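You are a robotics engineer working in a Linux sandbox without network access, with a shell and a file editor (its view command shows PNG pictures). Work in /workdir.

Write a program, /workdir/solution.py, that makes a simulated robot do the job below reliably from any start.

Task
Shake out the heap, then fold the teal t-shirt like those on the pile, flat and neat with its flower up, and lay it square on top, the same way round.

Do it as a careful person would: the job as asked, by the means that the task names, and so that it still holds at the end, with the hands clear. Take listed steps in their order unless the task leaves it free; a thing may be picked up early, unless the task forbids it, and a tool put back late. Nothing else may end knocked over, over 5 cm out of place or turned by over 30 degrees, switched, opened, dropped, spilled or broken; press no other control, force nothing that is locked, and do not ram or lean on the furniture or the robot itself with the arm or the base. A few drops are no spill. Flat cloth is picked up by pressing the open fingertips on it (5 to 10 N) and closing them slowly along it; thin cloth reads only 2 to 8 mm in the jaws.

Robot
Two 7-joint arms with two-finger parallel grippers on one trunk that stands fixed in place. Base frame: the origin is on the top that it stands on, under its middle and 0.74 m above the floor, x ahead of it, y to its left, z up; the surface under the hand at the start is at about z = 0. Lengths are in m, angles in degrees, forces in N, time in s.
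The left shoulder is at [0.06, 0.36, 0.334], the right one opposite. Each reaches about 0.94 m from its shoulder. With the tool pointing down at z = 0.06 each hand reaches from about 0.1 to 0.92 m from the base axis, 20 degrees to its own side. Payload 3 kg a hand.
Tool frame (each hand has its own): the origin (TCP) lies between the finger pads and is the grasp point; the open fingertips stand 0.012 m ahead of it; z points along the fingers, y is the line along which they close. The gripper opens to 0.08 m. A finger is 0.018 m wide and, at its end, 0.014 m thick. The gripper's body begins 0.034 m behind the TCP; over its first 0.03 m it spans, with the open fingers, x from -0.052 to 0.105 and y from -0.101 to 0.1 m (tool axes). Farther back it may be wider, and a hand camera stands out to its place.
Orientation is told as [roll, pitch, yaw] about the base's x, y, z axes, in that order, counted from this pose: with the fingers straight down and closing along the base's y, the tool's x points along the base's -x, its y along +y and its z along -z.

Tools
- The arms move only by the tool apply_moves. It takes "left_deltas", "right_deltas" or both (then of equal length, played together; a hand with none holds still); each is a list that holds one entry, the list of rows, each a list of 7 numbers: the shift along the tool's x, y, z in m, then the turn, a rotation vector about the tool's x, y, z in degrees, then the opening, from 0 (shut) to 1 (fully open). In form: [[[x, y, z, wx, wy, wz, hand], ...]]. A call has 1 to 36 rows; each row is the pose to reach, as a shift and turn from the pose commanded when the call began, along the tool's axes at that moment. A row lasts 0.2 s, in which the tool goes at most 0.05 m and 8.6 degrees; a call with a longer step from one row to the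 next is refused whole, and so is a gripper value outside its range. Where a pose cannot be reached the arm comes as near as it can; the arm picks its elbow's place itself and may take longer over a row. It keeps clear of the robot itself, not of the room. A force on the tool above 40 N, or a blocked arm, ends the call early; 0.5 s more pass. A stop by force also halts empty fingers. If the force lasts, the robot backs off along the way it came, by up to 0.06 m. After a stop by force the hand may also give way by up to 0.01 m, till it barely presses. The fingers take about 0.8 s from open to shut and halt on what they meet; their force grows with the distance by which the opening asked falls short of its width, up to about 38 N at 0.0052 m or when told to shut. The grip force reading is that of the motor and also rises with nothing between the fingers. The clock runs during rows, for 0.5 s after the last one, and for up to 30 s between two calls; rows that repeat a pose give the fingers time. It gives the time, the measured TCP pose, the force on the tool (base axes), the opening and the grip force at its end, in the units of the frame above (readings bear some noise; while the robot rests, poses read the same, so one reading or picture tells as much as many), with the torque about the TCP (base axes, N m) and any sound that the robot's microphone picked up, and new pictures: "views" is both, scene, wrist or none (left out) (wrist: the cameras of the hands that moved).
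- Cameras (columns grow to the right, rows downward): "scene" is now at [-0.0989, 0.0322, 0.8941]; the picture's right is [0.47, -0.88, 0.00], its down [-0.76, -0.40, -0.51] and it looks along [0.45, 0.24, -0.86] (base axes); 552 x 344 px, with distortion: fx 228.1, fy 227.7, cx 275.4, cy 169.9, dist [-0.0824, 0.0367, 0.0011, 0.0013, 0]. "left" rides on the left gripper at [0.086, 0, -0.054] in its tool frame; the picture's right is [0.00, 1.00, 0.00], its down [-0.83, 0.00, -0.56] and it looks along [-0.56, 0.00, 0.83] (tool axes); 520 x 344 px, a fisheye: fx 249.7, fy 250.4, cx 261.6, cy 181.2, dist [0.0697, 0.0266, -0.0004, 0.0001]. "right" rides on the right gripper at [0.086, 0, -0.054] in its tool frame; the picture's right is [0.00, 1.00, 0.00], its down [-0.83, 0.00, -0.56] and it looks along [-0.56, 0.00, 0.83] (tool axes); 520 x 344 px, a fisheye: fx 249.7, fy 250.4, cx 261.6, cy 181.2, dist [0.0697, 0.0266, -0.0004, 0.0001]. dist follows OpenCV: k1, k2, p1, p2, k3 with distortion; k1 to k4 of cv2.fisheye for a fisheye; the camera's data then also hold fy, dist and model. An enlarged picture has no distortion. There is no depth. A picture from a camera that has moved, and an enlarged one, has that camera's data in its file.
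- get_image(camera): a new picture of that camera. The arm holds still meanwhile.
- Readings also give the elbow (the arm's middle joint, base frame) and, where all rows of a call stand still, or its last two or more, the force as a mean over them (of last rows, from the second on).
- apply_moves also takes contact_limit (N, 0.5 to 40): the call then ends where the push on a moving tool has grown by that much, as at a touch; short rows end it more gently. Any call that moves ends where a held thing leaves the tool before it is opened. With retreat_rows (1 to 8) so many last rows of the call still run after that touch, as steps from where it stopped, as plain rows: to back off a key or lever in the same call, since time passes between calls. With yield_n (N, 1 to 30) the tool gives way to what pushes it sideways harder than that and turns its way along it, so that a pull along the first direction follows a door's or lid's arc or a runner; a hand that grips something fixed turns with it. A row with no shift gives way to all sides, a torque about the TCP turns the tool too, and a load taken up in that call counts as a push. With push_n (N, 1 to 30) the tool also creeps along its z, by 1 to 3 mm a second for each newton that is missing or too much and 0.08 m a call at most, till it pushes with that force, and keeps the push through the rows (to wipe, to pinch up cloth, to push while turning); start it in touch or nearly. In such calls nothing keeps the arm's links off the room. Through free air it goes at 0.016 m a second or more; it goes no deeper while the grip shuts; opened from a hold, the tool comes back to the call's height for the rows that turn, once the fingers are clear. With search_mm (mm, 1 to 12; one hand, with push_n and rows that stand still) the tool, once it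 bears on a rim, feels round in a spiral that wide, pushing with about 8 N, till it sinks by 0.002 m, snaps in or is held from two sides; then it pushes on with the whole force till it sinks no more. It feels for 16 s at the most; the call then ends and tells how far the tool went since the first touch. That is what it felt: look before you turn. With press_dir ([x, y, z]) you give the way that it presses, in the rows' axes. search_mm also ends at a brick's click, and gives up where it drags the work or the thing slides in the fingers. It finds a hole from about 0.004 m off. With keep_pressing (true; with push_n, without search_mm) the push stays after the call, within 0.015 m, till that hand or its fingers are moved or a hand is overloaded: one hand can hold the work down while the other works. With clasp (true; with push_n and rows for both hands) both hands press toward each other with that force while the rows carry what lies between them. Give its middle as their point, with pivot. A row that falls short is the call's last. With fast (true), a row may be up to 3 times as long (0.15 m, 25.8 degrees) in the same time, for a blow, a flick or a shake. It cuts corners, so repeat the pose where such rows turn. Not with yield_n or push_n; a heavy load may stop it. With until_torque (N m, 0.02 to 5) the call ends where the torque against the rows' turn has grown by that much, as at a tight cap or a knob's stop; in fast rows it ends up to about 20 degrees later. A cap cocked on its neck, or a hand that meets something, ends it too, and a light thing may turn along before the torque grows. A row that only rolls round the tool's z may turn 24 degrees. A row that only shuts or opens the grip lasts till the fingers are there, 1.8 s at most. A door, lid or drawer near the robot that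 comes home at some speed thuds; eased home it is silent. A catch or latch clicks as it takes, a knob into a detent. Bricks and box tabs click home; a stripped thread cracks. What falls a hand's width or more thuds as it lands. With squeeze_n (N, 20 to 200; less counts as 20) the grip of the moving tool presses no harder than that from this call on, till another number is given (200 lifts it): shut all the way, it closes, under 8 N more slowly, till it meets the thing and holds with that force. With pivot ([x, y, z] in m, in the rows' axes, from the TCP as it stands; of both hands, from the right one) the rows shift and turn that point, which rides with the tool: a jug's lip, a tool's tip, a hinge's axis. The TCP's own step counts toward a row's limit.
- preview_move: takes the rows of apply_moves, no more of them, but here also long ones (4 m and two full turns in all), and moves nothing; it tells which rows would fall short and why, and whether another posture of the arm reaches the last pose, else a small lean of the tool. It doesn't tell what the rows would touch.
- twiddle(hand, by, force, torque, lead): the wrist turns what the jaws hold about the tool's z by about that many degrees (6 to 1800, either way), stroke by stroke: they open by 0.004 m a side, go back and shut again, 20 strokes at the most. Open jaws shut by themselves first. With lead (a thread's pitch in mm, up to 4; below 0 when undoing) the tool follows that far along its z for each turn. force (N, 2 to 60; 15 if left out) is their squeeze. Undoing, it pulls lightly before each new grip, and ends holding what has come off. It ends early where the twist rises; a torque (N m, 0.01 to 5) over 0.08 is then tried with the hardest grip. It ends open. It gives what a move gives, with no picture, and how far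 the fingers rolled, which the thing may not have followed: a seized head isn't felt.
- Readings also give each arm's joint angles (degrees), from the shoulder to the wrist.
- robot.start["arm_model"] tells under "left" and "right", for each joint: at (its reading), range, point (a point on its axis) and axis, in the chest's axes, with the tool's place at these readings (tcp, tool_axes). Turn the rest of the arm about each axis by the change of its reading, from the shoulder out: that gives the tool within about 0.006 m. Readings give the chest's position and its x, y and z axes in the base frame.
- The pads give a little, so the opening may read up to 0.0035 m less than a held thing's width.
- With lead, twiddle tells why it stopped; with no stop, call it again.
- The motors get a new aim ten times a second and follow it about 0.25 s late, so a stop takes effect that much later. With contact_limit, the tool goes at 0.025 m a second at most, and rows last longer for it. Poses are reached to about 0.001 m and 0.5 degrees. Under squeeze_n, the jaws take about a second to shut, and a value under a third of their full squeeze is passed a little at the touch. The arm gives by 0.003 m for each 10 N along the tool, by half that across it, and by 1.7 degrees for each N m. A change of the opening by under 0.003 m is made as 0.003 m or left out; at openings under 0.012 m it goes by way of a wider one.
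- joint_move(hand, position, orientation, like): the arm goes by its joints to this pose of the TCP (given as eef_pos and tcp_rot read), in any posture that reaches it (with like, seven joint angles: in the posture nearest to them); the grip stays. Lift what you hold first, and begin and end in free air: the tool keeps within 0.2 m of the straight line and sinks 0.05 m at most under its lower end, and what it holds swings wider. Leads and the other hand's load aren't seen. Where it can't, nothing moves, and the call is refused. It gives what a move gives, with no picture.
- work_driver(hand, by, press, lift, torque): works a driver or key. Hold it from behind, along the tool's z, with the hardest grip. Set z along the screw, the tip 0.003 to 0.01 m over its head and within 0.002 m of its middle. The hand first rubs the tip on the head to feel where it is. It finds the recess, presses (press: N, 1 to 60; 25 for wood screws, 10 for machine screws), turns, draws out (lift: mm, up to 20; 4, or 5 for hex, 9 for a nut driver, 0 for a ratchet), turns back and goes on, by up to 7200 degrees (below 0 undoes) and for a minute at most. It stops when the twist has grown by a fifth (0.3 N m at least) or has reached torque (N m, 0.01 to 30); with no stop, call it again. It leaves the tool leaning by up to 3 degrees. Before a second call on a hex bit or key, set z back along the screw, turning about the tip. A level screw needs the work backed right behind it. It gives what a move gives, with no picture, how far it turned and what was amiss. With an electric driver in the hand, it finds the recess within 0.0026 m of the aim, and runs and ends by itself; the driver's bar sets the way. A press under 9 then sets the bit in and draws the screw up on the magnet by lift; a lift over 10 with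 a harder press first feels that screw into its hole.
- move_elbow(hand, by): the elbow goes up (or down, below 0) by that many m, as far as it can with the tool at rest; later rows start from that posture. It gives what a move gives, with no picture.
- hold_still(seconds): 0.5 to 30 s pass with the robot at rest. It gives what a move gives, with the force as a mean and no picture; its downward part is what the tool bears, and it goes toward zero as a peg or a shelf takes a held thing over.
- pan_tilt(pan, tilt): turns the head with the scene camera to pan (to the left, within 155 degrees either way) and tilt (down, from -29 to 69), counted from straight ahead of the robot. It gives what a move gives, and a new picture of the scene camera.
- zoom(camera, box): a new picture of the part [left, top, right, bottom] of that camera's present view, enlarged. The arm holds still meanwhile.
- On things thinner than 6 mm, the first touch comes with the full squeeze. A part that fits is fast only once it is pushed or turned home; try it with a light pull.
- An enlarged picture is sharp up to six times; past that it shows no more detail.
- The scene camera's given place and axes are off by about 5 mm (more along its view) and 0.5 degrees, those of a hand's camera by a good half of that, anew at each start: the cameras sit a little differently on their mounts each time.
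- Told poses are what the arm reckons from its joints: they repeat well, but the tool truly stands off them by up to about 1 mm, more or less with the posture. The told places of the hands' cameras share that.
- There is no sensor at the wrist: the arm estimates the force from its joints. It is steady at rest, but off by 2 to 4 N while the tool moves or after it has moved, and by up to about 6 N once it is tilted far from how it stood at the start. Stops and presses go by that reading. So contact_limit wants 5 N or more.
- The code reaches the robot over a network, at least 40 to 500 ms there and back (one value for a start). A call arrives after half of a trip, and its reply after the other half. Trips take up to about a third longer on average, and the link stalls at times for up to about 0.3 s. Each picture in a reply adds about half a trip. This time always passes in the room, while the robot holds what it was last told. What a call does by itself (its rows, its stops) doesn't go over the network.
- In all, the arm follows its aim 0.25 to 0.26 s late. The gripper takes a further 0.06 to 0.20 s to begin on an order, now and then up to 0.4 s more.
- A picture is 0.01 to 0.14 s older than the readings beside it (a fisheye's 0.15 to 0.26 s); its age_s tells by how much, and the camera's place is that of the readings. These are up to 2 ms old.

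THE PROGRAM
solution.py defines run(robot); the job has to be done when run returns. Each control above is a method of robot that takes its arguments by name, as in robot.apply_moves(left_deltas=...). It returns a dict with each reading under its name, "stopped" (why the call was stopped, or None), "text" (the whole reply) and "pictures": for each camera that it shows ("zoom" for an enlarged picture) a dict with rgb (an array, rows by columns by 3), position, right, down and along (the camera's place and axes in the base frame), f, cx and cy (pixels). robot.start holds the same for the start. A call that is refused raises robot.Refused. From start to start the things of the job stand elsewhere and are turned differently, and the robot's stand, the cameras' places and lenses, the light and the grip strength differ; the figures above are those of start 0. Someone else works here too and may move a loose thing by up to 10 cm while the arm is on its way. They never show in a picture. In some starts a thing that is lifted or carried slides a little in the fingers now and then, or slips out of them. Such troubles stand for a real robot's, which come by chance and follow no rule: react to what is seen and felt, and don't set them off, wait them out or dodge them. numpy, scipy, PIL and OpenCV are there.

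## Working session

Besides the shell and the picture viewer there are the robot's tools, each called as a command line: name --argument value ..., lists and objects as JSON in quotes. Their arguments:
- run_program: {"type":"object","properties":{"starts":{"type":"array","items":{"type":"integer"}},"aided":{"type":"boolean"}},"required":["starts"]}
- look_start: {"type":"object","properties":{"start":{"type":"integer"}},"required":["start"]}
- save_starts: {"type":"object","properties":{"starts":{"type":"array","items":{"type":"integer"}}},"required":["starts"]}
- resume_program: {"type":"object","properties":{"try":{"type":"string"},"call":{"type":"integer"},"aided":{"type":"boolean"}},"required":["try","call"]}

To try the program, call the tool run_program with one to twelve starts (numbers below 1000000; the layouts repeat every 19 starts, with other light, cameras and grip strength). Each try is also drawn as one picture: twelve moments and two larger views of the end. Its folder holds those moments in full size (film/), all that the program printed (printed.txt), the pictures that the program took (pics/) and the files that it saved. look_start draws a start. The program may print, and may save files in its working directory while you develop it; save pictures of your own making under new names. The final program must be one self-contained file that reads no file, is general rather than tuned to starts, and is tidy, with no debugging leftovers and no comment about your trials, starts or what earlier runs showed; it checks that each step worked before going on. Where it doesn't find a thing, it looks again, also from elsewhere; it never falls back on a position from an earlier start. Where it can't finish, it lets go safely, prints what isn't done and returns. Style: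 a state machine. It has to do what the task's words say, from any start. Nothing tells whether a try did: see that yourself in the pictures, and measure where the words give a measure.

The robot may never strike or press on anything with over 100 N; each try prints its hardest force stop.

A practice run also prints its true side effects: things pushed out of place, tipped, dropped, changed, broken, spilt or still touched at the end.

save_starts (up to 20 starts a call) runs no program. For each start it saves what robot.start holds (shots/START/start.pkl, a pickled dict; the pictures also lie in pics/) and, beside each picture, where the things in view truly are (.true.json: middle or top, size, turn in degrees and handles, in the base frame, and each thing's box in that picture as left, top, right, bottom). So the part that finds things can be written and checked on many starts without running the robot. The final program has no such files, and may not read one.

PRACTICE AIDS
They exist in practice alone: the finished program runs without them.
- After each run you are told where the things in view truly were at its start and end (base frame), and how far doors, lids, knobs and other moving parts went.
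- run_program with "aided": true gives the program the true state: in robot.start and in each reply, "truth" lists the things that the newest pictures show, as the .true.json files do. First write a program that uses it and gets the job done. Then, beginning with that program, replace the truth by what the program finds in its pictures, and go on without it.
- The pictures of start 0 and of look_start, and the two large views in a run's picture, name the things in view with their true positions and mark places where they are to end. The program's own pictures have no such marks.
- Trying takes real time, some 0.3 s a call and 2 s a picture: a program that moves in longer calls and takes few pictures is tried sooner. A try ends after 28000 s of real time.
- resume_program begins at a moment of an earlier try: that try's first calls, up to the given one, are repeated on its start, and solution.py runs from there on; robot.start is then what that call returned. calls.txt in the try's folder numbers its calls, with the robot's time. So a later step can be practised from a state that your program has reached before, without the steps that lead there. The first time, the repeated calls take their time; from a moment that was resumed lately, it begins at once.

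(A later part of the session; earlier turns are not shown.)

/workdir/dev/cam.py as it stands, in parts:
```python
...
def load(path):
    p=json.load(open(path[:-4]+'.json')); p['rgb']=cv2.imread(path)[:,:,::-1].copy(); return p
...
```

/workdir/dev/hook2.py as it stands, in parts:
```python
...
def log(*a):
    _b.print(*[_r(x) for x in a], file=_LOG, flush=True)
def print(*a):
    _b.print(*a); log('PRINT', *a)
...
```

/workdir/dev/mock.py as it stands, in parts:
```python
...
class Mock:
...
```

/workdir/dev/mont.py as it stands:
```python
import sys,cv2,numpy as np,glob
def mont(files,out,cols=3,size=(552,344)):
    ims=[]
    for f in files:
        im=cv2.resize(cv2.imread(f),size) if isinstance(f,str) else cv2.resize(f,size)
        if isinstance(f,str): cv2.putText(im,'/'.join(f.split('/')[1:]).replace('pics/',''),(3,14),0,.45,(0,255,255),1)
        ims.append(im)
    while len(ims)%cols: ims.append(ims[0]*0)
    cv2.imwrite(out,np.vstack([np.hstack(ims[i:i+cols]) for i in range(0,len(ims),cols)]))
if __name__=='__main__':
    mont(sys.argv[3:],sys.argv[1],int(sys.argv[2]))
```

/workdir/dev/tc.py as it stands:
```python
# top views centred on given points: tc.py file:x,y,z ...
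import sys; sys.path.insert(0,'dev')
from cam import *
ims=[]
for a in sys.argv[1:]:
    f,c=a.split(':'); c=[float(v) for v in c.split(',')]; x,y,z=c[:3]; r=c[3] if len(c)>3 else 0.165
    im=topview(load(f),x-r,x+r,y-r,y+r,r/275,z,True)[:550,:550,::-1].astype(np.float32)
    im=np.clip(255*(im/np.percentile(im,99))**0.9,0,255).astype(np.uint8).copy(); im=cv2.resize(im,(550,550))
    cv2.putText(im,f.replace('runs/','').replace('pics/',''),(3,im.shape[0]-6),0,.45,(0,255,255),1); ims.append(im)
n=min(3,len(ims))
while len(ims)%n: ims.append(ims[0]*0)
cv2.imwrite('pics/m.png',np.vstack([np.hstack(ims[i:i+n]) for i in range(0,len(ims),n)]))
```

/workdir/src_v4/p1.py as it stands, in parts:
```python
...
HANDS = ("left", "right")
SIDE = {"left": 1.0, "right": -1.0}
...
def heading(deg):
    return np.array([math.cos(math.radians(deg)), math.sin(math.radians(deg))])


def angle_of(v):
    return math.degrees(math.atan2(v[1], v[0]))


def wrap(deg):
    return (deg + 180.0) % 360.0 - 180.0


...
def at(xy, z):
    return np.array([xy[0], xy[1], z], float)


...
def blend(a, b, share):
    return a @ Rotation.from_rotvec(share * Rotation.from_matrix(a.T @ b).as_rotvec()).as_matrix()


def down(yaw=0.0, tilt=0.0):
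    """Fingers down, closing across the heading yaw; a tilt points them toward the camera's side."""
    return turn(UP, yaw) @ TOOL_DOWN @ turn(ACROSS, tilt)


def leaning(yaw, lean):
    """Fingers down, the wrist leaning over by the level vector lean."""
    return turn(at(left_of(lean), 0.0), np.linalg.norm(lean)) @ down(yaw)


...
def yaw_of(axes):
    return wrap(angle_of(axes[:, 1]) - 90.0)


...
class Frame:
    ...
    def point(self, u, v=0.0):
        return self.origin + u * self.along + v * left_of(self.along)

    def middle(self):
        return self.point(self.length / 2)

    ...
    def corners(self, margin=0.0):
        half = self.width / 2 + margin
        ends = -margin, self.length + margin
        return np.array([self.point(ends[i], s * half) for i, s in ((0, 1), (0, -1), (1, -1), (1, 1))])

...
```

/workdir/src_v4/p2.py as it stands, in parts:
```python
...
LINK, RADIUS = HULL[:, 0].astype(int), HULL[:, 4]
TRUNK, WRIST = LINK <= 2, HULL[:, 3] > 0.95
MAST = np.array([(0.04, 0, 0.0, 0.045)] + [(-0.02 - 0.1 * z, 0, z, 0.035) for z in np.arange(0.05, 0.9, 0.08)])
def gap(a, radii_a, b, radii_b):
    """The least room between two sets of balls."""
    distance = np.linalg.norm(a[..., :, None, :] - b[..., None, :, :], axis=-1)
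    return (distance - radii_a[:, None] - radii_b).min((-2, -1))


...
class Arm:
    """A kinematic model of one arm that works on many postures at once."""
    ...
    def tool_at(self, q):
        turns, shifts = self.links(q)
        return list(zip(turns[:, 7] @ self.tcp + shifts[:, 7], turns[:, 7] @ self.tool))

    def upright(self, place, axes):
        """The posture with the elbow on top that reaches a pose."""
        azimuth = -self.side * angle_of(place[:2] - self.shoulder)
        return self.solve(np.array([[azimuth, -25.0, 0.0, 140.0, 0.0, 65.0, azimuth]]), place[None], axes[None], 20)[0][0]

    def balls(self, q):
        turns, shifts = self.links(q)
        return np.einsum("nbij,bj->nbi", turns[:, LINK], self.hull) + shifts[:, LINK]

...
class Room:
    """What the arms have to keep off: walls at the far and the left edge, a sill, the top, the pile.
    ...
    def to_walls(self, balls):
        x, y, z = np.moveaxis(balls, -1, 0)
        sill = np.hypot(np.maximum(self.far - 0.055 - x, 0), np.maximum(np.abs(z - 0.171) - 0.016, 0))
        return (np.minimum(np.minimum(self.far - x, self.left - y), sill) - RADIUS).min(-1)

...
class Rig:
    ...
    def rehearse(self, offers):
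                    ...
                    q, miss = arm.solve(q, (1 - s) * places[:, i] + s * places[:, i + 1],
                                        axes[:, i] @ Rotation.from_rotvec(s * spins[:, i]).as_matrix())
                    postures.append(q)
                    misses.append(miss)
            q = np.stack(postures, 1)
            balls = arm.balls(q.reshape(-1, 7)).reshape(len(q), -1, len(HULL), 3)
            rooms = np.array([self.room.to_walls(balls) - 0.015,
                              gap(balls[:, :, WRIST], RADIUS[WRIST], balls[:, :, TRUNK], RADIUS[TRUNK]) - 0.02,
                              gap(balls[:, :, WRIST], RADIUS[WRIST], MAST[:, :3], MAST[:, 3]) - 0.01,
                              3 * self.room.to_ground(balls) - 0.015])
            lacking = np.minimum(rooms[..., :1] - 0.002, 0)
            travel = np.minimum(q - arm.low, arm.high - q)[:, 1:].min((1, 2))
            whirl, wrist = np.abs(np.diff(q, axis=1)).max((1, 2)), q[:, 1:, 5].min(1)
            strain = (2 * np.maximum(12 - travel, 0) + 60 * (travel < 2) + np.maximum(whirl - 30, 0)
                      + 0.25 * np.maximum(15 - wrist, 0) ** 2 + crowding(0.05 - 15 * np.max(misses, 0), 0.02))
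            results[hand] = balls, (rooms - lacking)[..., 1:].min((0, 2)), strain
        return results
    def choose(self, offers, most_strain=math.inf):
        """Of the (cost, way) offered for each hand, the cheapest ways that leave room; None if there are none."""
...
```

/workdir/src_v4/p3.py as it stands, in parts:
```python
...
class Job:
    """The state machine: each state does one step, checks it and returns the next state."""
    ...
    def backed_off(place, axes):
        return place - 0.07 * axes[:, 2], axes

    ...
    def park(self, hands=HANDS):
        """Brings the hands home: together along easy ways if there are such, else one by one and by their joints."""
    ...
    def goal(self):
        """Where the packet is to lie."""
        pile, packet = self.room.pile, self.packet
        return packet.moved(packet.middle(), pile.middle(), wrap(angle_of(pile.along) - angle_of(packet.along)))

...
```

View /workdir/pics/m.png

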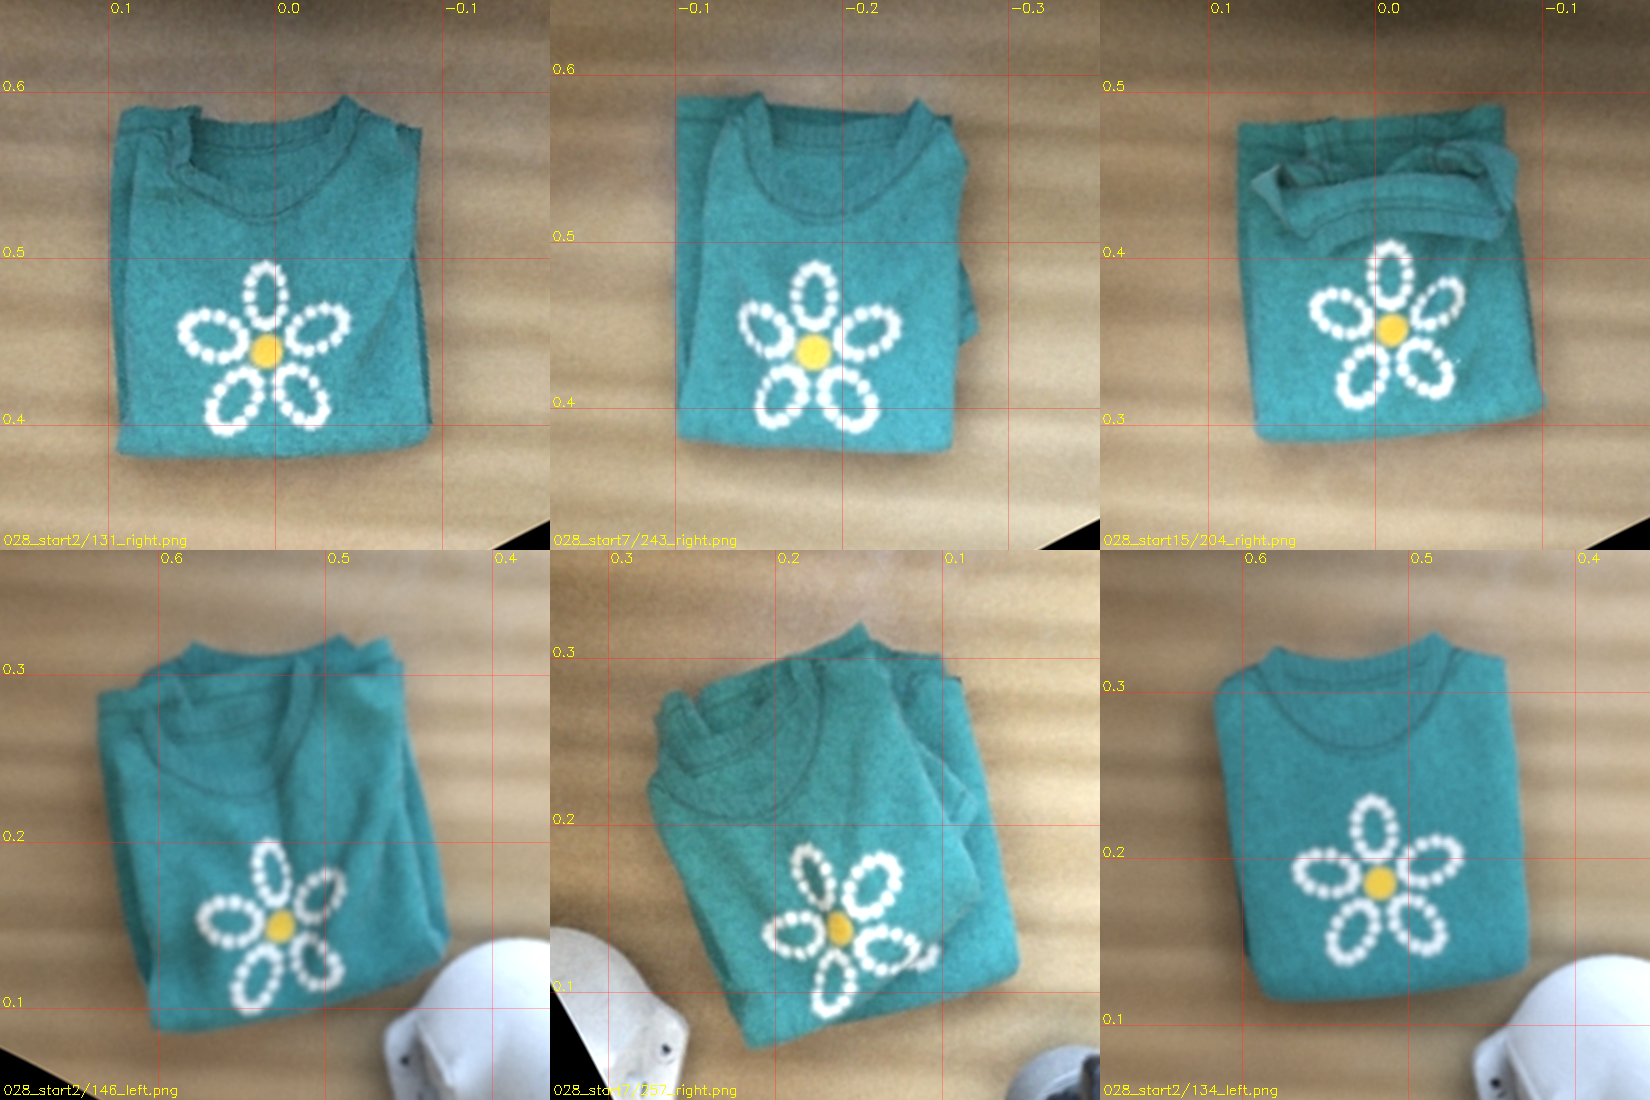

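```bash
cd /workdir && cat > dev/k7.py <<'E'
import sys,pickle,re,glob
exec(open('src/p1.py').read()+open('src/p2.py').read()+open('src/p3.py').read())
st=pickle.load(open('shots/0/start.pkl','rb')); arms={h:Arm(st,h) for h in HANDS}
rows=[]
for f in glob.glob('runs/*/log.txt'):
    for l in open(f):
        if not l.startswith('#') or 'TRUE' in l: continue
        for m in re.finditer(r'\| ([lr]) [^|]*? q (-?\d+) (-?\d+) (-?\d+) (-?\d+) (-?\d+) (-?\d+) (-?\d+)',l):
            h='left' if m[1]=='l' else 'right'; q=np.array(m.groups()[1:],float)
            b=arms[h].balls(q[None])[0]
            d=cdist(b,MAST[:,:3])-RADIUS[:,None]-MAST[:,3]; i,j=np.unravel_index(d.argmin(),d.shape)
            rows.append((d.min(),"robot's body" in l and h+' hand out' in l,f.split('/')[1],l.split()[0],h,q.astype(int).tolist(),i,b[i].round(3).tolist()))
rows.sort(key=lambda r:r[0])
seen=set()
for r in rows[:60]+[r for r in rows if r[1]]:
    if (r[2],tuple(r[5])) in seen: continue
    seen.add((r[2],tuple(r[5]))); print(round(r[0],3),*r[1:])
print(len(rows))
q=np.array([40,47,1,78,-11,49,52.]); b=arms['left'].balls(q[None])[0]; print(Room(0.745,0.545).to_walls(b), b[np.argsort(-b[:,0]-RADIUS)[:4]].round(3))
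q0=np.array([43,56,1,69,-11,49,56.]); goal=arms['left'].upright(np.array([0.42,0.286,0.36]),down()); print(goal.round())
for q in np.linspace(q0,goal,16)[:7]: print(q.round(),round(float(Room(0.75,0.545).to_walls(arms['left'].balls(q[None])[0])),3), arms['left'].tool_at(q[None])[0][0].round(3))
E
python3 dev/k7.py
```

```text
-0.023 True 028_start14 #136 left [-31, -50, 83, 114, 55, 58, 118] 10 [-0.066, 0.065, 0.582]
-0.022 True 028_start14 #72 left [-31, -50, 83, 115, 56, 57, 119] 10 [-0.065, 0.065, 0.581]
-0.016 True 028_start15 #175 left [-41, -48, 107, 141, 48, 48, 119] 10 [-0.017, 0.044, 0.496]
-0.014 False 019_start3 #103 left [-26, -51, 80, 123, 58, 54, 119] 11 [-0.01, 0.039, 0.557]
-0.01 False 019_start3 #104 left [-46, -53, 118, 162, 132, 42, 46] 10 [-0.006, 0.056, 0.424]
-0.009 False 019_start3 #105 left [-46, -52, 118, 162, 131, 42, 46] 10 [-0.005, 0.057, 0.429]
-0.004 False 023_start8 #27 right [-24, -59, 114, 160, 120, 56, 58] 12 [-0.004, -0.053, 0.341]
-0.002 False 023_start8 #26 right [-20, -57, 112, 163, 119, 55, 59] 12 [-0.013, -0.068, 0.351]
0.009 False 028_start7 #216 left [46, 3, 36, 152, -3, 75, 14] 15 [0.032, 0.02, 0.336]
0.024 False 019_start3 #118 right [146, 80, -145, 141, 56, 118, 21] 10 [-0.103, -0.114, 0.546]
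0.027 False 023_start8 #25 right [-8, -54, 96, 169, 107, 55, 64] 12 [-0.02, -0.1, 0.402]
0.027 False 019_start8 #57 left [11, -49, 42, 129, 10, 118, 36] 14 [0.006, 0.036, 0.635]
0.028 False 028_start7 #214 left [45, 6, 34, 161, -6, 63, 16] 15 [0.037, 0.075, 0.292]
0.03 False 028_start7 #218 right [-9, -45, 61, 133, 62, 76, 87] 12 [0.017, -0.06, 0.616]
0.032 False 019_start3 #114 right [95, 41, -24, 120, 86, 11, 110] 8 [0.019, -0.082, 0.509]
0.034 False 019_start3 #115 right [94, 42, -24, 120, 85, 11, 111] 8 [0.023, -0.078, 0.504]
0.036 False 020_start8 #28 right [35, 18, 27, 155, -44, 28, 16] 27 [0.099, -0.027, 0.062]
0.038 False 019_start3 #106 left [-28, -41, 97, 170, 118, 34, 52] 10 [-0.017, 0.119, 0.51]
0.042 False 020_start8 #29 right [35, 20, 24, 154, -48, 27, 17] 27 [0.114, -0.032, 0.052]
0.043 False 028_start15 #133 left [22, -43, 36, 130, 7, 117, 45] 14 [0.01, 0.057, 0.645]
0.046 False 026_start8 #26 right [36, 17, 26, 155, -52, 27, 9] 27 [0.1, -0.046, 0.066]
0.046 False 025_start8 #28 right [36, 20, 24, 153, -57, 27, 11] 27 [0.111, -0.047, 0.053]
0.047 False 025_start8 #27 right [35, 18, 26, 155, -54, 27, 10] 27 [0.102, -0.051, 0.061]
0.049 False 028_start15 #35 right [38, 26, 39, 142, 9, 23, 67] 15 [0.08, 0.043, 0.285]
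0.049 False 019_start8 #20 right [38, 26, 39, 142, 9, 23, 67] 15 [0.08, 0.043, 0.285]
0.051 False 028_start15 #162 left [34, 18, 26, 155, -54, 27, 9] 27 [0.107, 0.054, 0.061]
0.051 False 026_start8 #27 right [36, 20, 23, 153, -56, 27, 10] 27 [0.117, -0.049, 0.053]
0.052 False 028_start15 #33 right [28, -2, 51, 142, 29, 48, 58] 14 [0.051, 0.025, 0.482]
0.053 False 019_start3 #113 right [100, 31, -30, 130, 74, 11, 120] 8 [0.011, -0.118, 0.554]
0.054 False 019_start8 #18 right [29, -2, 50, 141, 29, 48, 58] 13 [0.05, -0.016, 0.53]
0.058 False 024_start8 #12 right [24, 18, 25, 160, -67, 8, 40] 27 [0.114, -0.026, 0.08]
0.059 False 028_start15 #163 left [34, 20, 23, 154, -58, 26, 10] 27 [0.121, 0.059, 0.052]
0.059 False 024_start8 #12 left [47, 16, 5, 163, -47, 2, 24] 27 [0.118, 0.031, 0.075]
0.061 False 024_start8 #2 left [52, 15, 3, 164, -38, 1, 2] 27 [0.106, 0.05, 0.079]
0.062 False 028_start15 #80 left [42, 38, 33, 126, 108, 12, 20] 26 [0.123, -0.068, 0.045]
0.063 False 024_start8 #2 right [39, 17, 11, 161, -57, 4, 17] 27 [0.113, -0.051, 0.075]
0.067 False 028_start15 #79 left [41, 38, 33, 126, 108, 13, 20] 26 [0.128, -0.069, 0.046]
0.073 False 019_start3 #21 right [16, 1, 57, 140, -1, 40, 74] 14 [0.078, 0.002, 0.455]
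0.074 False 024_start8 #11 right [18, -7, 53, 170, 21, 16, -25] 15 [0.082, -0.093, 0.303]
0.074 False 014_start3 #44 right [42, 22, 18, 146, -35, 24, -13] 27 [0.146, 0.003, 0.073]
0.076 False 024_start8 #22 left [50, 15, 3, 164, -44, 1, -8] 27 [0.107, 0.078, 0.079]
0.076 False 024_start8 #22 right [35, 16, 15, 161, -60, 5, 4] 27 [0.11, -0.074, 0.081]
0.076 False 026_start8 #25 right [34, 4, 36, 158, -30, 32, -7] 15 [0.089, -0.087, 0.298]
0.079 False 025_start8 #26 right [33, 5, 36, 158, -31, 32, -6] 27 [0.088, -0.038, 0.118]
2005
0.01916486206901339 [[ 0.642 -0.199  0.205]
 [ 0.662 -0.214  0.192]
 [ 0.624 -0.126  0.27 ]
 [ 0.637 -0.152  0.208]]
[ 12. -34.   0. 147.   0.  67.  12.]
[ 43.  56.   1.  69. -11.  49.  56.] 0.032 [ 0.636 -0.166  0.094]
[ 41.  50.   1.  74. -10.  50.  53.] 0.022 [ 0.646 -0.137  0.13 ]
[ 39.  44.   1.  79. -10.  51.  50.] 0.029 [ 0.651 -0.105  0.164]
[37. 38.  1. 85. -9. 53. 47.] 0.055 [ 0.653 -0.072  0.196]
[35. 32.  1. 90. -8. 54. 44.] 0.065 [ 0.65  -0.038  0.226]
[33. 26.  1. 95. -7. 55. 41.] 0.064 [ 0.644 -0.003  0.254]
[ 30.  20.   1. 100.  -7.  56.  38.] 0.063 [0.634 0.032 0.279]
```

```bash
cd /workdir && python3 - <<'E'
s=open('src/p2.py').read()
s=s.replace("""gap(balls[:, :, WRIST], RADIUS[WRIST], MAST[:, :3], MAST[:, 3]) - 0.01,""","""gap(balls[:, :, ~TRUNK], RADIUS[~TRUNK], MAST[:, :3], MAST[:, 3]) - 0.005,""")
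open('src/p2.py','w').write(s)
E
cat > dev/k8.py <<'E'
import sys
sys.argv=sys.argv[:1]+sys.argv[1:]
src=open('dev/mock.py').read().split("if __name__")[0]; exec(src)
def test(n):
    m=Mock(n,'F'); job=Job(m); rig=job.rig; r=job.room
    r.far,r.left,r.pile,r.pile_top=m.far,m.left,m.pile,0.042
    job.middle=min(0.0,r.pile.corners()[:,1].min()-0.215); job.park()
    pile=r.pile; out=[]
    for name,pts in (('fold',{'left':(0.015,0.065),'right':(0.015,-0.065)}),):
      for d in (0,0.04,0.08,0.12,0.16,0.2):
        offers={h:[] for h in HANDS}
        for h in HANDS:
            end=pile.point(pts[h][0]+d,pts[h][1]); mid=pile.point(pts[h][0]+d+0.12,pts[h][1]-0.03)
            for skew,flip,size,way in itertools.product((0,30,-30),(90,-90),(0,20,35,50),range(0,360,45)):
                if size==0 and way: continue
                ax=leaning(wrap(angle_of(pile.along)+flip+skew),size*heading(way))
                via=np.array([0.45,(end[1]+job.middle)/2+0.08*SIDE[h],0.28])
                offers[h].append((0.3*abs(skew)+0.5*size,[(via,blend(down(),ax,0.7)),(at(mid,0.22),ax),(at(end,0.075),ax),job.backed_off(at(end,0.075),ax)]))
        w=rig.choose(offers)
        if w:
            out.append((name,d,[(round(yaw_of(w[h][2][1])),np.round(w[h][2][1][:,2],2).tolist()) for h in HANDS])); break
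    print(n,m.far,np.round(pile.middle(),2),round(angle_of(pile.along)),out,flush=True)
for n in map(int,sys.argv[1:]): test(n)
E
(OMP_NUM_THREADS=1 python3 dev/k8.py 0 1 2 3 4 5 6 7 8 9 > /tmp/a.txt 2>&1 &  OMP_NUM_THREADS=1 python3 dev/k8.py 10 11 12 13 14 15 16 17 18 > /tmp/b.txt 2>&1; wait); cat /tmp/a.txt /tmp/b.txt
```

```text
0 0.745 [0.16 0.56] -17 [('fold', 0.16, [(-108, [-0.24, -0.24, -0.94]), (85, [-0.54, 0.54, -0.64])])]
1 0.745 [0.25 0.51] -12 [('fold', 0.08, [(-104, [-0.24, -0.24, -0.94]), (83, [-0.41, 0.41, -0.82])])]
2 0.745 [0.23 0.52] 6 [('fold', 0.08, [(-85, [-0.0, -0.57, -0.82]), (101, [-0.41, 0.41, -0.82])])]
3 0.745 [0.18 0.56] -10 [('fold', 0.12, [(-102, [-0.24, -0.24, -0.94]), (118, [-0.54, 0.54, -0.64])])]
4 0.645 [0.12 0.57] -10 [('fold', 0.2, [(-102, [-0.24, -0.24, -0.94]), (92, [-0.54, 0.54, -0.64])])]
5 0.745 [0.26 0.55] 15 []
6 0.745 [0.19 0.17] -7 [('fold', 0.08, [(-99, [-0.57, 0.0, -0.82]), (82, [0.34, -0.0, -0.94])])]
7 0.745 [0.2  0.15] 18 [('fold', 0.04, [(112, [-0.57, 0.0, -0.82]), (102, [0.0, 0.77, -0.64])])]
8 0.645 [0.18 0.57] 4 []
9 0.745 [0.22 0.2 ] -17 [('fold', 0.08, [(-116, [-0.54, -0.54, -0.64]), (73, [0.0, 0.0, -1.0])])]
10 0.745 [0.22 0.14] -21 [('fold', 0.04, [(87, [-0.54, -0.54, -0.64]), (69, [0.0, 0.0, -1.0])])]
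11 0.745 [0.25 0.52] -7 [('fold', 0.08, [(-99, [-0.24, -0.24, -0.94]), (89, [-0.41, 0.41, -0.82])])]
12 0.745 [0.25 0.17] 6 [('fold', 0, [(97, [-0.57, 0.0, -0.82]), (94, [0.0, 0.77, -0.64])])]
13 0.745 [0.18 0.56] -5 [('fold', 0.12, [(-97, [-0.24, -0.24, -0.94]), (98, [-0.54, 0.54, -0.64])])]
14 0.745 [0.23 0.15] -2 [('fold', 0, [(88, [-0.57, 0.0, -0.82]), (68, [0.0, 0.77, -0.64])])]
15 0.645 [0.11 0.57] -31 []
16 0.745 [0.22 0.12] -6 [('fold', 0, [(118, [-0.57, 0.0, -0.82]), (82, [0.24, 0.24, -0.94])])]
17 0.645 [0.16 0.57] -8 []
18 0.745 [0.25 0.51] -17 [('fold', 0.08, [(-106, [-0.0, -0.34, -0.94]), (78, [-0.41, 0.41, -0.82])])]
```

```bash
cd /workdir && cat dev/tw.py | head -40; ls runs/028_start7/film runs/027_start8/pics | tr '\n' ' '; ls runs | tail -22 | tr '\n' ' '; grep -E "^#(21[0-8]) " runs/028_start7/log.txt | cut -c1-200; grep -E "^#(11[0-6]) " runs/028_start2/log.txt | cut -c1-200
```

```text
import sys
exec(open('src/p1.py').read()+open('src/p2.py').read()+open('src/p3.py').read())
np.set_printoptions(precision=3,suppress=True,linewidth=200)
posts=np.array([[.06,.36],[.06,-.36],[.04,0]])
def sim(packet,u,v,places,L):
    g=packet.point(u,v); d=unit(g-packet.middle()); a=g-L*d; a0=angle_of(d); P=np.vstack([g]+places); out=[]
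    for p,q in zip(P,P[1:]):
        for s in np.linspace(0,1,30)[1:]:
            x=p+s*(q-p); a=x-L*unit(x-a)
        out.append(packet.moved(g,q,wrap(angle_of(q-a)-a0)))
    return out
im=np.full((900,1600,3),255,np.uint8)
for n,(packet,pile) in enumerate(((Frame(np.array([0.323,0.042]),heading(-10),0.205,0.193),Frame(np.array([.075,.563]),heading(3),.21,.174)),(Frame(np.array([0.316,0.023]),heading(-3),0.21,0.185),Frame(np.array([.075,.561]),heading(4),.21,.174)))):
    goal=packet.moved(packet.middle(), pile.middle(), wrap(angle_of(pile.along) - angle_of(packet.along)))
    v=packet.width/2-0.02
    c,track=towing_track(packet,goal,0.018,v,posts)
    print(c,np.array([[*p,s] for p,s in track]).T)
    print('directions',np.array([angle_of(b[0]-a[0]) for a,b in zip(track,track[1:])]))
    for L in (0.1,0.14,0.18,0.22): print(L,angle_of(sim(packet,0.018,v,[p for p,_ in track],L)[-1].along))
    px=lambda P:np.rint(np.array([800*n+780-np.asarray(P)[...,1]*1000*0.9-90,750-np.asarray(P)[...,0]*1000]).T).astype(np.int32)
    for f in sim(packet,0.018,v,[p for p,_ in track],0.18): cv2.polylines(im,[px(f.corners())],True,(200,150,0))
    cv2.polylines(im,[px(pile.corners())],True,(0,0,0),2); cv2.polylines(im,[px([p for p,_ in track])],False,(0,0,255),2)
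    cv2.polylines(im,[px([[0.383, 0.796], [0.329, 0.661], [0.391, 0.526], [0.528, 0.707]])],True,(200,0,200),2)
    cv2.circle(im,tuple(px(posts[0]).tolist()),80,(0,0,0))
cv2.imwrite('pics/m.png',im)
runs/027_start8/pics: 132_left.json 132_left.png 135_left.json 135_left.png 142_scene.json 142_scene.png 144_scene.json 144_scene.png 146_scene.json 146_scene.png 148_scene.json 148_scene.png 150_scene.json 150_scene.png 152_scene.json 152_scene.png 154_scene.json 154_scene.png 157_right.json 157_right.png 159_right.json 159_right.png 161_right.json 161_right.png 163_right.json 163_right.png 165_right.json 165_right.png 173_scene.json 173_scene.png  runs/028_start7/film: 00_0s.png 01_16s.png 02_46s.png 03_68s.png 04_97s.png 05_128s.png 06_182s.png 07_231s.png 08_283s.png 09_353s.png 10_465s.png 11_502s.png 015_start3 016_start3 017_start3 018_start3 019_start1 019_start3 019_start6 019_start8 020_start8 021_start8 022_start8 023_start8 024_start8 025_start8 026_start8 027_start8 028_start0 028_start10 028_start14 028_start15 028_start2 028_start7 #210 apply n=10 t=475.0 w=3750 | r 0.419 -0.540 0.358 F -0.5 -0.7 0.4 w 0.0798 q -23 -27 -3 142 -2 65 -25
#211 apply n=8 t=478.1 w=3753 | l 0.384 -0.173 0.078 F -2.8 1.0 2.2 w 0.0500 q 47 49 23 85 -36 79 -5
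#212 apply n=3 t=479.3 w=3758 | l 0.391 -0.147 0.034 F -1.8 -0.1 2.5 w 0.0500 q 45 51 21 89 -38 73 -4
#213 apply n=12 t=482.4 w=3787 | l 0.404 -0.142 0.026 F -2.3 -0.6 5.3 w 0.0072 q 45 52 20 89 -38 72 -5
#214 apply n=34 t=489.8 w=3861 | l 0.095 0.175 0.088 F -1.5 1.2 1.8 w 0.0068 q 45 6 34 161 -6 63 16
#215 apply n=1 t=490.9 w=3869 | l 0.095 0.175 0.088 F -1.7 1.2 2.0 w 0.0348 q 45 6 34 161 -6 63 16
#216 apply n=3 t=492.2 w=3872 | l 0.101 0.123 0.135 F -1.3 0.1 2.1 w 0.0348 q 46 3 36 152 -3 75 14
#217 apply n=8 t=494.6 w=3874 | l 0.420 0.286 0.360 F -1.6 0.1 0.1 w 0.0800 q 12 -34 -0 147 0 67 12
#218 apply n=11 t=497.6 w=3876 | r 0.221 0.099 0.363 F 0.6 -0.3 1.0 w 0.0798 q -9 -45 61 133 62 76 87
#110 apply n=6 t=229.7 w=1782 | l 0.414 0.110 0.077 F -1.0 1.4 0.2 w 0.0499 q 15 15 13 144 54 35 25
#111 apply n=3 t=231.0 w=1792 | l 0.401 0.087 0.033 F -0.3 -0.6 0.0 w 0.0499 q 17 24 16 142 60 29 20
#112 apply n=12 t=234.0 w=1864 | l 0.406 0.072 0.021 F -1.2 0.8 9.1 w 0.0065 q 18 27 17 139 61 27 20
#113 apply n=36 t=242.7 w=2172 | l 0.113 0.592 0.072 F 0.2 -0.4 -0.5 w 0.0060 q -33 3 -41 164 -4 45 -21
#114 apply n=1 t=243.9 w=2206 | l 0.113 0.592 0.072 F 0.4 0.2 -0.1 w 0.0350 q -33 3 -41 164 -4 45 -21
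#115 apply n=3 t=245.1 w=2239 | l 0.128 0.625 0.132 F 0.5 -0.9 -1.1 w 0.0350 q -33 -7 -42 158 -10 59 -16
#116 apply n=8 t=247.5 w=2267 | l 0.419 0.339 0.357 F 0.5 0.2 1.0 w 0.0793 q 4 -35 -1 148 -0 67 4
```

```bash
cd /workdir && python3 dev/tc.py runs/028_start2/pics/{091_left,106_left,118_left}.png:0.48,0,0.008,0.25 runs/028_start7/pics/{205,217,231}_right.png:0.48,-0.19,0.008,0.25  runs/028_start15/pics/{169_left,180_right,191_right}.png:0.38,0,0.008,0.25
```

```text
(no output)
```

View /workdir/pics/m.png

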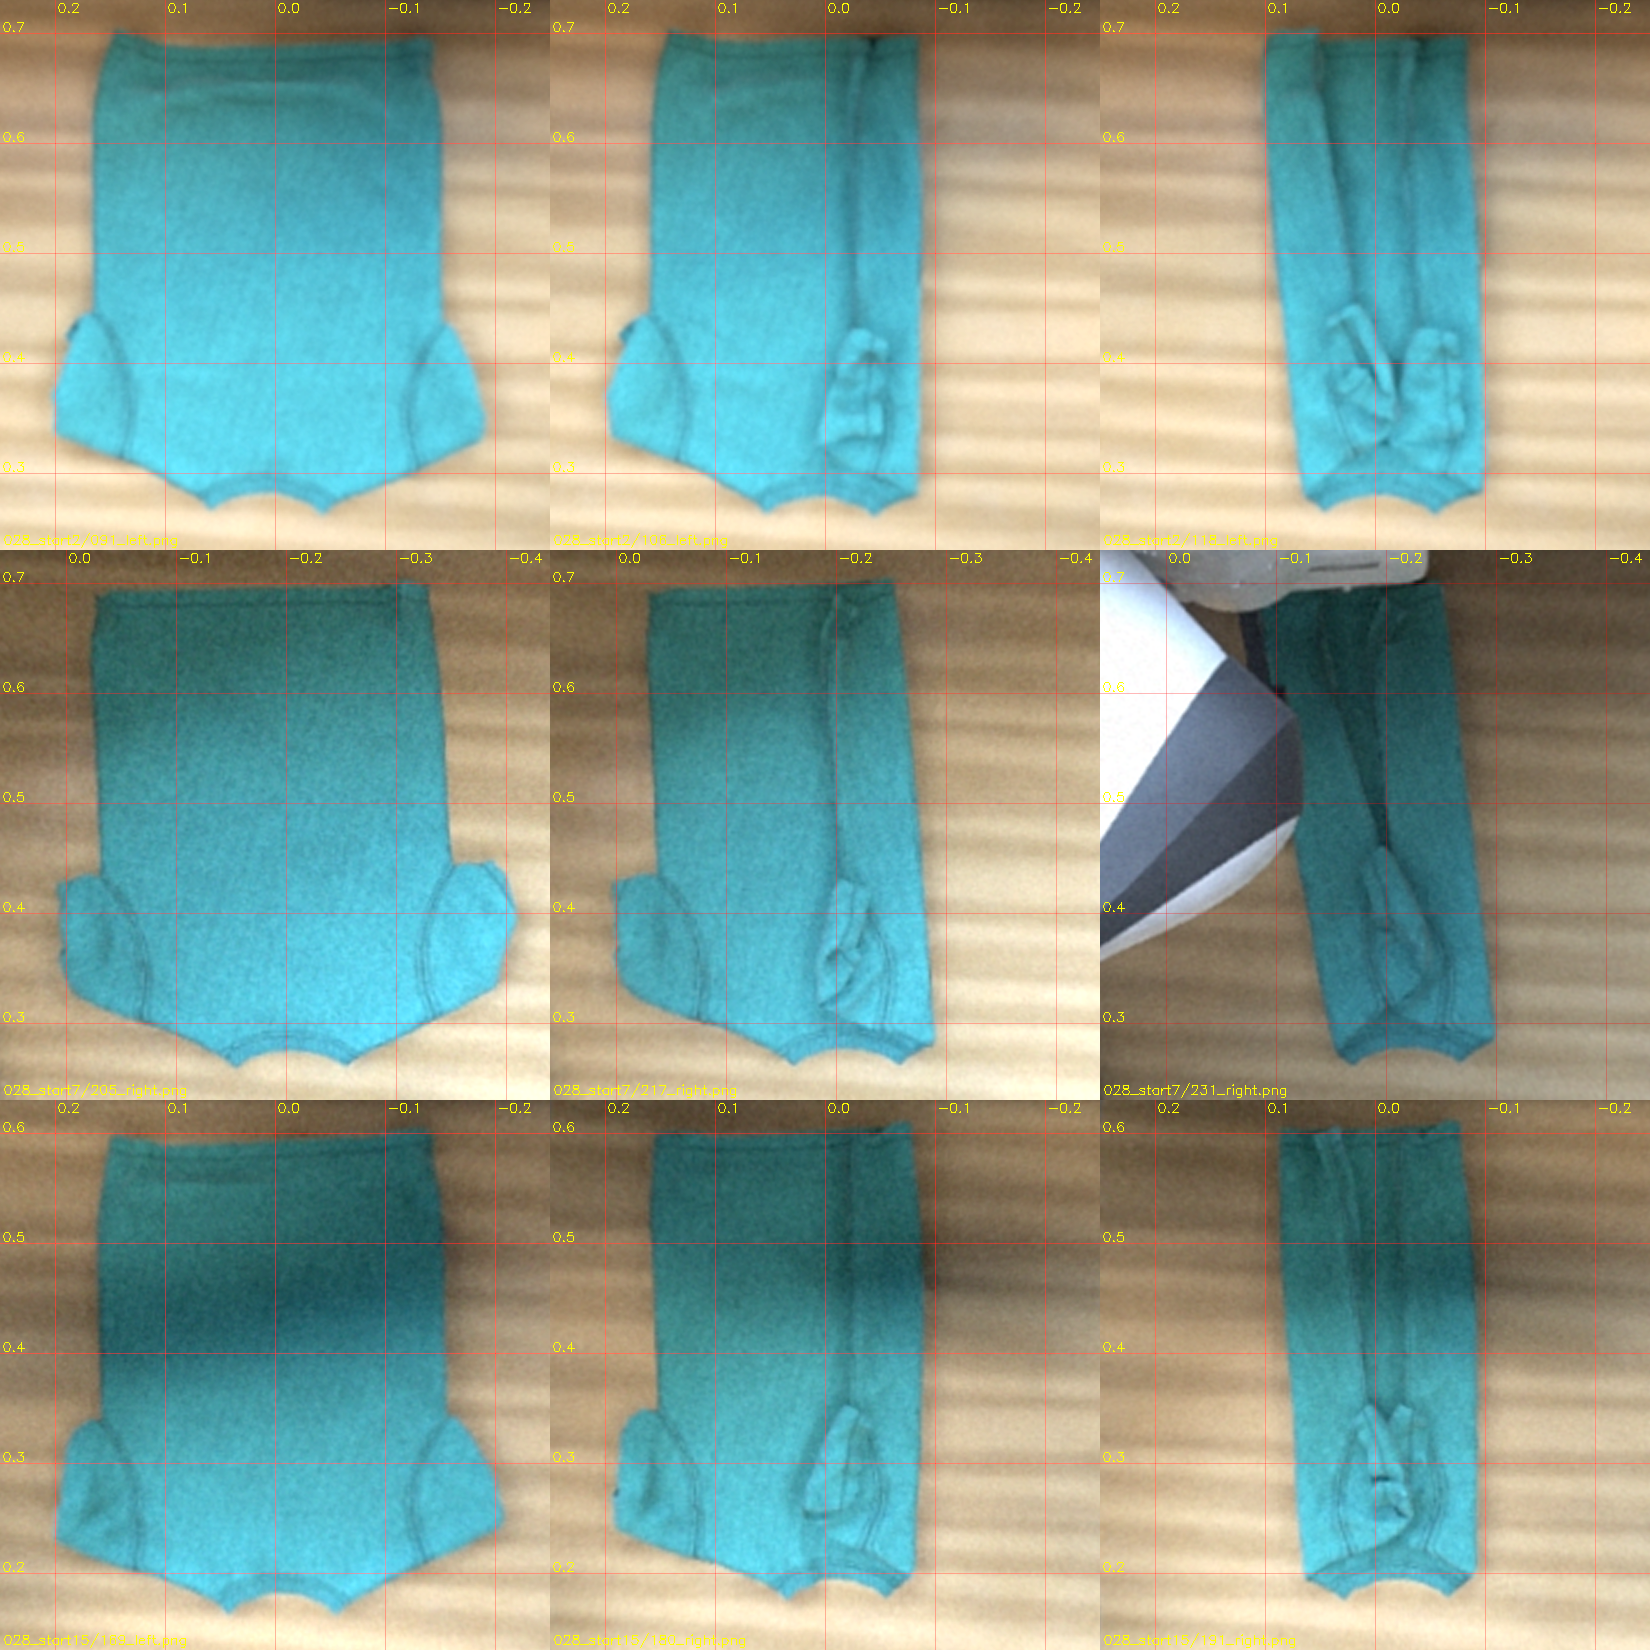

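```bash
cd /workdir && python3 dev/mont.py pics/m1.png 3 runs/028_start2/pics/124_left.png runs/028_start7/pics/236_left.png runs/028_start15/pics/197_left.png runs/028_start2/pics/124_right.png runs/028_start7/pics/236_right.png runs/028_start15/pics/197_right.png; grep -E "^#(16[1-8]) " runs/028_start15/log.txt | cut -c1-250;  grep -E "^#(9[6-9]|10[0-2]) " runs/028_start2/log.txt | cut -c1-250; grep -E "^#(19[7-9]|20[0-3]) " runs/028_start7/log.txt | cut -c1-250; ls runs/028_start15/film
```

```text
#161 apply n=9 t=365.5 w=3235 | l 0.201 0.050 0.082 F 3.4 1.5 -0.8 w 0.0450 q 30 5 36 158 -31 31 -8 | r 0.238 -0.132 0.066 F 0.6 1.2 0.7 w 0.0446 q 30 5 6 167 91 44 5
#162 apply n=3 t=367.0 w=3241 | l 0.210 0.063 0.025 F 2.9 0.9 -0.4 w 0.0450 q 34 18 26 155 -54 27 9 | r 0.220 -0.096 0.027 F 0.6 0.4 1.6 w 0.0446 q 34 16 10 161 104 42 -4
#163 apply n=12 t=370.8 w=3274 | l 0.224 0.062 0.017 F 0.9 -0.3 8.3 w 0.0035 q 34 20 23 154 -58 26 10 | r 0.227 -0.083 0.019 F 0.3 0.5 3.4 w 0.0050 q 34 19 10 158 104 41 -3
#164 apply n=11 t=373.8 w=3304 | l 0.246 0.065 0.247 F 0.1 0.6 -3.6 w 0.0034 q 35 -26 29 155 -2 56 -41 | r 0.248 -0.084 0.249 F 0.7 0.2 0.5 w 0.0050 q 30 -34 9 169 64 57 50
#164 TRUE {"corners":[[0.247,0.069,0.221],[0.212,-0.072,0.232],[0.49,-0.081,0.011],[0.482,0.085,0.002]],"top_z":0.26,"own_corners":[[0.475,0.039,0.027],[0.485,-0.026,0.013],[0.321,-0.012,0.155],[0.284,0.028,0.15]],"lies_open":0.32,"neck":[0.218,-0.01
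#165 apply n=11 t=377.2 w=3335 | l 0.428 0.072 0.037 F 0.7 0.4 -1.9 w 0.0034 q 21 25 17 136 -49 31 -21 | r 0.432 -0.078 0.040 F -0.4 2.0 1.2 w 0.0048 q 28 23 6 140 109 29 -27
#166 apply n=1 t=378.6 w=3348 | l 0.428 0.072 0.037 F 1.0 0.7 -2.2 w 0.0283 q 21 25 17 136 -49 31 -21 | r 0.432 -0.078 0.040 F 0.0 1.8 0.9 w 0.0278 q 28 23 6 140 109 29 -27
#167 apply n=4 t=380.2 w=3360 | l 0.444 0.057 0.104 F 2.3 -0.5 -1.0 w 0.0283 q 18 17 23 135 -38 38 -31 | r 0.452 -0.122 0.094 F 1.7 1.9 0.5 w 0.0278 q 24 13 3 145 94 32 -16
#168 apply n=10 t=383.7 w=3370 | l 0.420 0.338 0.358 F -1.1 0.8 -0.2 w 0.0800 q -4 -35 7 148 4 67 -0 | r 0.417 -0.360 0.360 F -0.9 0.4 0.9 w 0.0795 q 3 -36 -3 148 -1 67 2
#96 apply n=9 t=201.7 w=1487 | l 0.285 0.042 0.082 F -0.2 0.0 0.8 w 0.0446 q 35 10 20 151 -35 32 -15 | r 0.324 -0.138 0.065 F -0.3 -1.8 2.2 w 0.0450 q 20 12 5 156 76 46 11
#97 apply n=3 t=202.9 w=1497 | l 0.294 0.056 0.025 F 0.6 -0.3 0.4 w 0.0446 q 37 20 14 148 -50 26 -4 | r 0.306 -0.102 0.025 F -1.0 -2.0 1.9 w 0.0450 q 23 20 9 152 86 42 5
#98 apply n=12 t=206.0 w=1562 | l 0.308 0.054 0.018 F 0.5 0.4 8.6 w 0.0057 q 37 22 12 146 -52 26 -4 | r 0.315 -0.092 0.020 F -1.8 -3.6 4.0 w 0.0036 q 24 22 10 150 86 41 5
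#99 apply n=11 t=208.8 w=1627 | l 0.333 0.059 0.247 F 0.0 0.0 -1.0 w 0.0035 q 32 -15 20 147 -12 53 -43 | r 0.339 -0.092 0.250 F -1.5 -0.8 2.0 w 0.0036 q 20 -18 7 156 58 60 45
#99 TRUE {"corners":[[0.307,0.048,0.244],[0.313,-0.08,0.24],[0.581,-0.089,0.008],[0.587,0.098,0.005]],"top_z":0.251,"own_corners":[[0.59,0.046,0.017],[0.576,-0.031,0.017],[0.398,-0.081,0.142],[0.377,0.023,0.148]],"lies_open":0.34,"neck":[0.302,-0.002
#100 apply n=11 t=211.8 w=1702 | l 0.535 0.066 0.036 F -0.3 0.8 1.0 w 0.0036 q 25 33 8 120 -39 34 -37 | r 0.540 -0.086 0.040 F 0.1 -0.6 2.2 w 0.0036 q 16 33 6 122 69 40 12
#101 apply n=1 t=213.1 w=1729 | l 0.535 0.066 0.036 F 0.3 1.1 0.3 w 0.0276 q 25 33 8 120 -39 34 -37 | r 0.540 -0.086 0.039 F 0.1 -0.9 1.8 w 0.0277 q 16 33 6 122 69 39 12
#102 apply n=4 t=214.5 w=1756 | l 0.551 0.050 0.103 F 0.1 0.0 -0.8 w 0.0276 q 23 27 12 118 -33 41 -42 | r 0.573 -0.130 0.093 F 0.4 -1.6 1.7 w 0.0277 q 14 27 2 122 61 47 17
#197 apply n=9 t=446.4 w=3596 | l 0.296 -0.149 0.086 F -0.9 -0.6 1.9 w 0.0450 q 41 27 24 125 -31 30 -10 | r 0.324 -0.332 0.078 F 2.0 -0.6 0.4 w 0.0450 q -15 -1 11 166 43 39 10
#198 apply n=3 t=447.8 w=3602 | l 0.300 -0.150 0.026 F 0.6 -0.9 2.8 w 0.0450 q 44 36 18 122 -36 25 -6 | r 0.310 -0.305 0.028 F 0.4 -0.9 0.7 w 0.0450 q -12 12 16 165 58 29 -0
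#199 apply n=12 t=450.8 w=3630 | l 0.314 -0.152 0.017 F -0.9 -1.7 5.9 w 0.0064 q 44 38 18 120 -37 25 -8 | r 0.317 -0.292 0.018 F -0.8 -1.8 4.8 w 0.0036 q -10 15 17 163 61 28 -1
#200 apply n=11 t=453.7 w=3665 | l 0.335 -0.146 0.248 F -0.5 -0.2 1.6 w 0.0062 q 30 11 33 121 -13 48 -27 | r 0.340 -0.294 0.249 F -0.7 -1.3 -1.4 w 0.0036 q -13 -32 11 162 33 71 31
#200 TRUE {"corners":[[0.312,-0.163,0.225],[0.314,-0.284,0.249],[0.574,-0.264,0.002],[0.58,-0.1,0.002]],"top_z":0.257,"own_corners":[[0.584,-0.151,0.015],[0.551,-0.219,0.027],[0.352,-0.232,0.176],[0.405,-0.197,0.125]],"lies_open":0.29,"neck":[0.31,-0
#201 apply n=11 t=456.8 w=3697 | l 0.520 -0.126 0.038 F -0.7 -1.1 0.9 w 0.0062 q 38 43 9 104 -50 26 -11 | r 0.536 -0.275 0.038 F 0.4 0.3 0.4 w 0.0036 q -9 26 16 136 51 26 7
#202 apply n=1 t=457.9 w=3708 | l 0.520 -0.126 0.038 F -0.2 -0.9 0.4 w 0.0284 q 38 44 9 104 -50 26 -11 | r 0.536 -0.275 0.038 F 0.6 0.1 0.0 w 0.0276 q -9 26 16 136 51 26 6
#203 apply n=4 t=459.5 w=3726 | l 0.521 -0.122 0.105 F -0.8 -1.4 1.1 w 0.0284 q 35 35 13 108 -46 30 -16 | r 0.560 -0.304 0.101 F 0.2 -0.9 0.5 w 0.0276 q -9 18 11 134 42 35 13
00_0s.png
01_14s.png
02_40s.png
03_62s.png
04_85s.png
05_110s.png
06_146s.png
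07_184s.png
08_223s.png
09_285s.png
10_346s.png
11_401s.png
```

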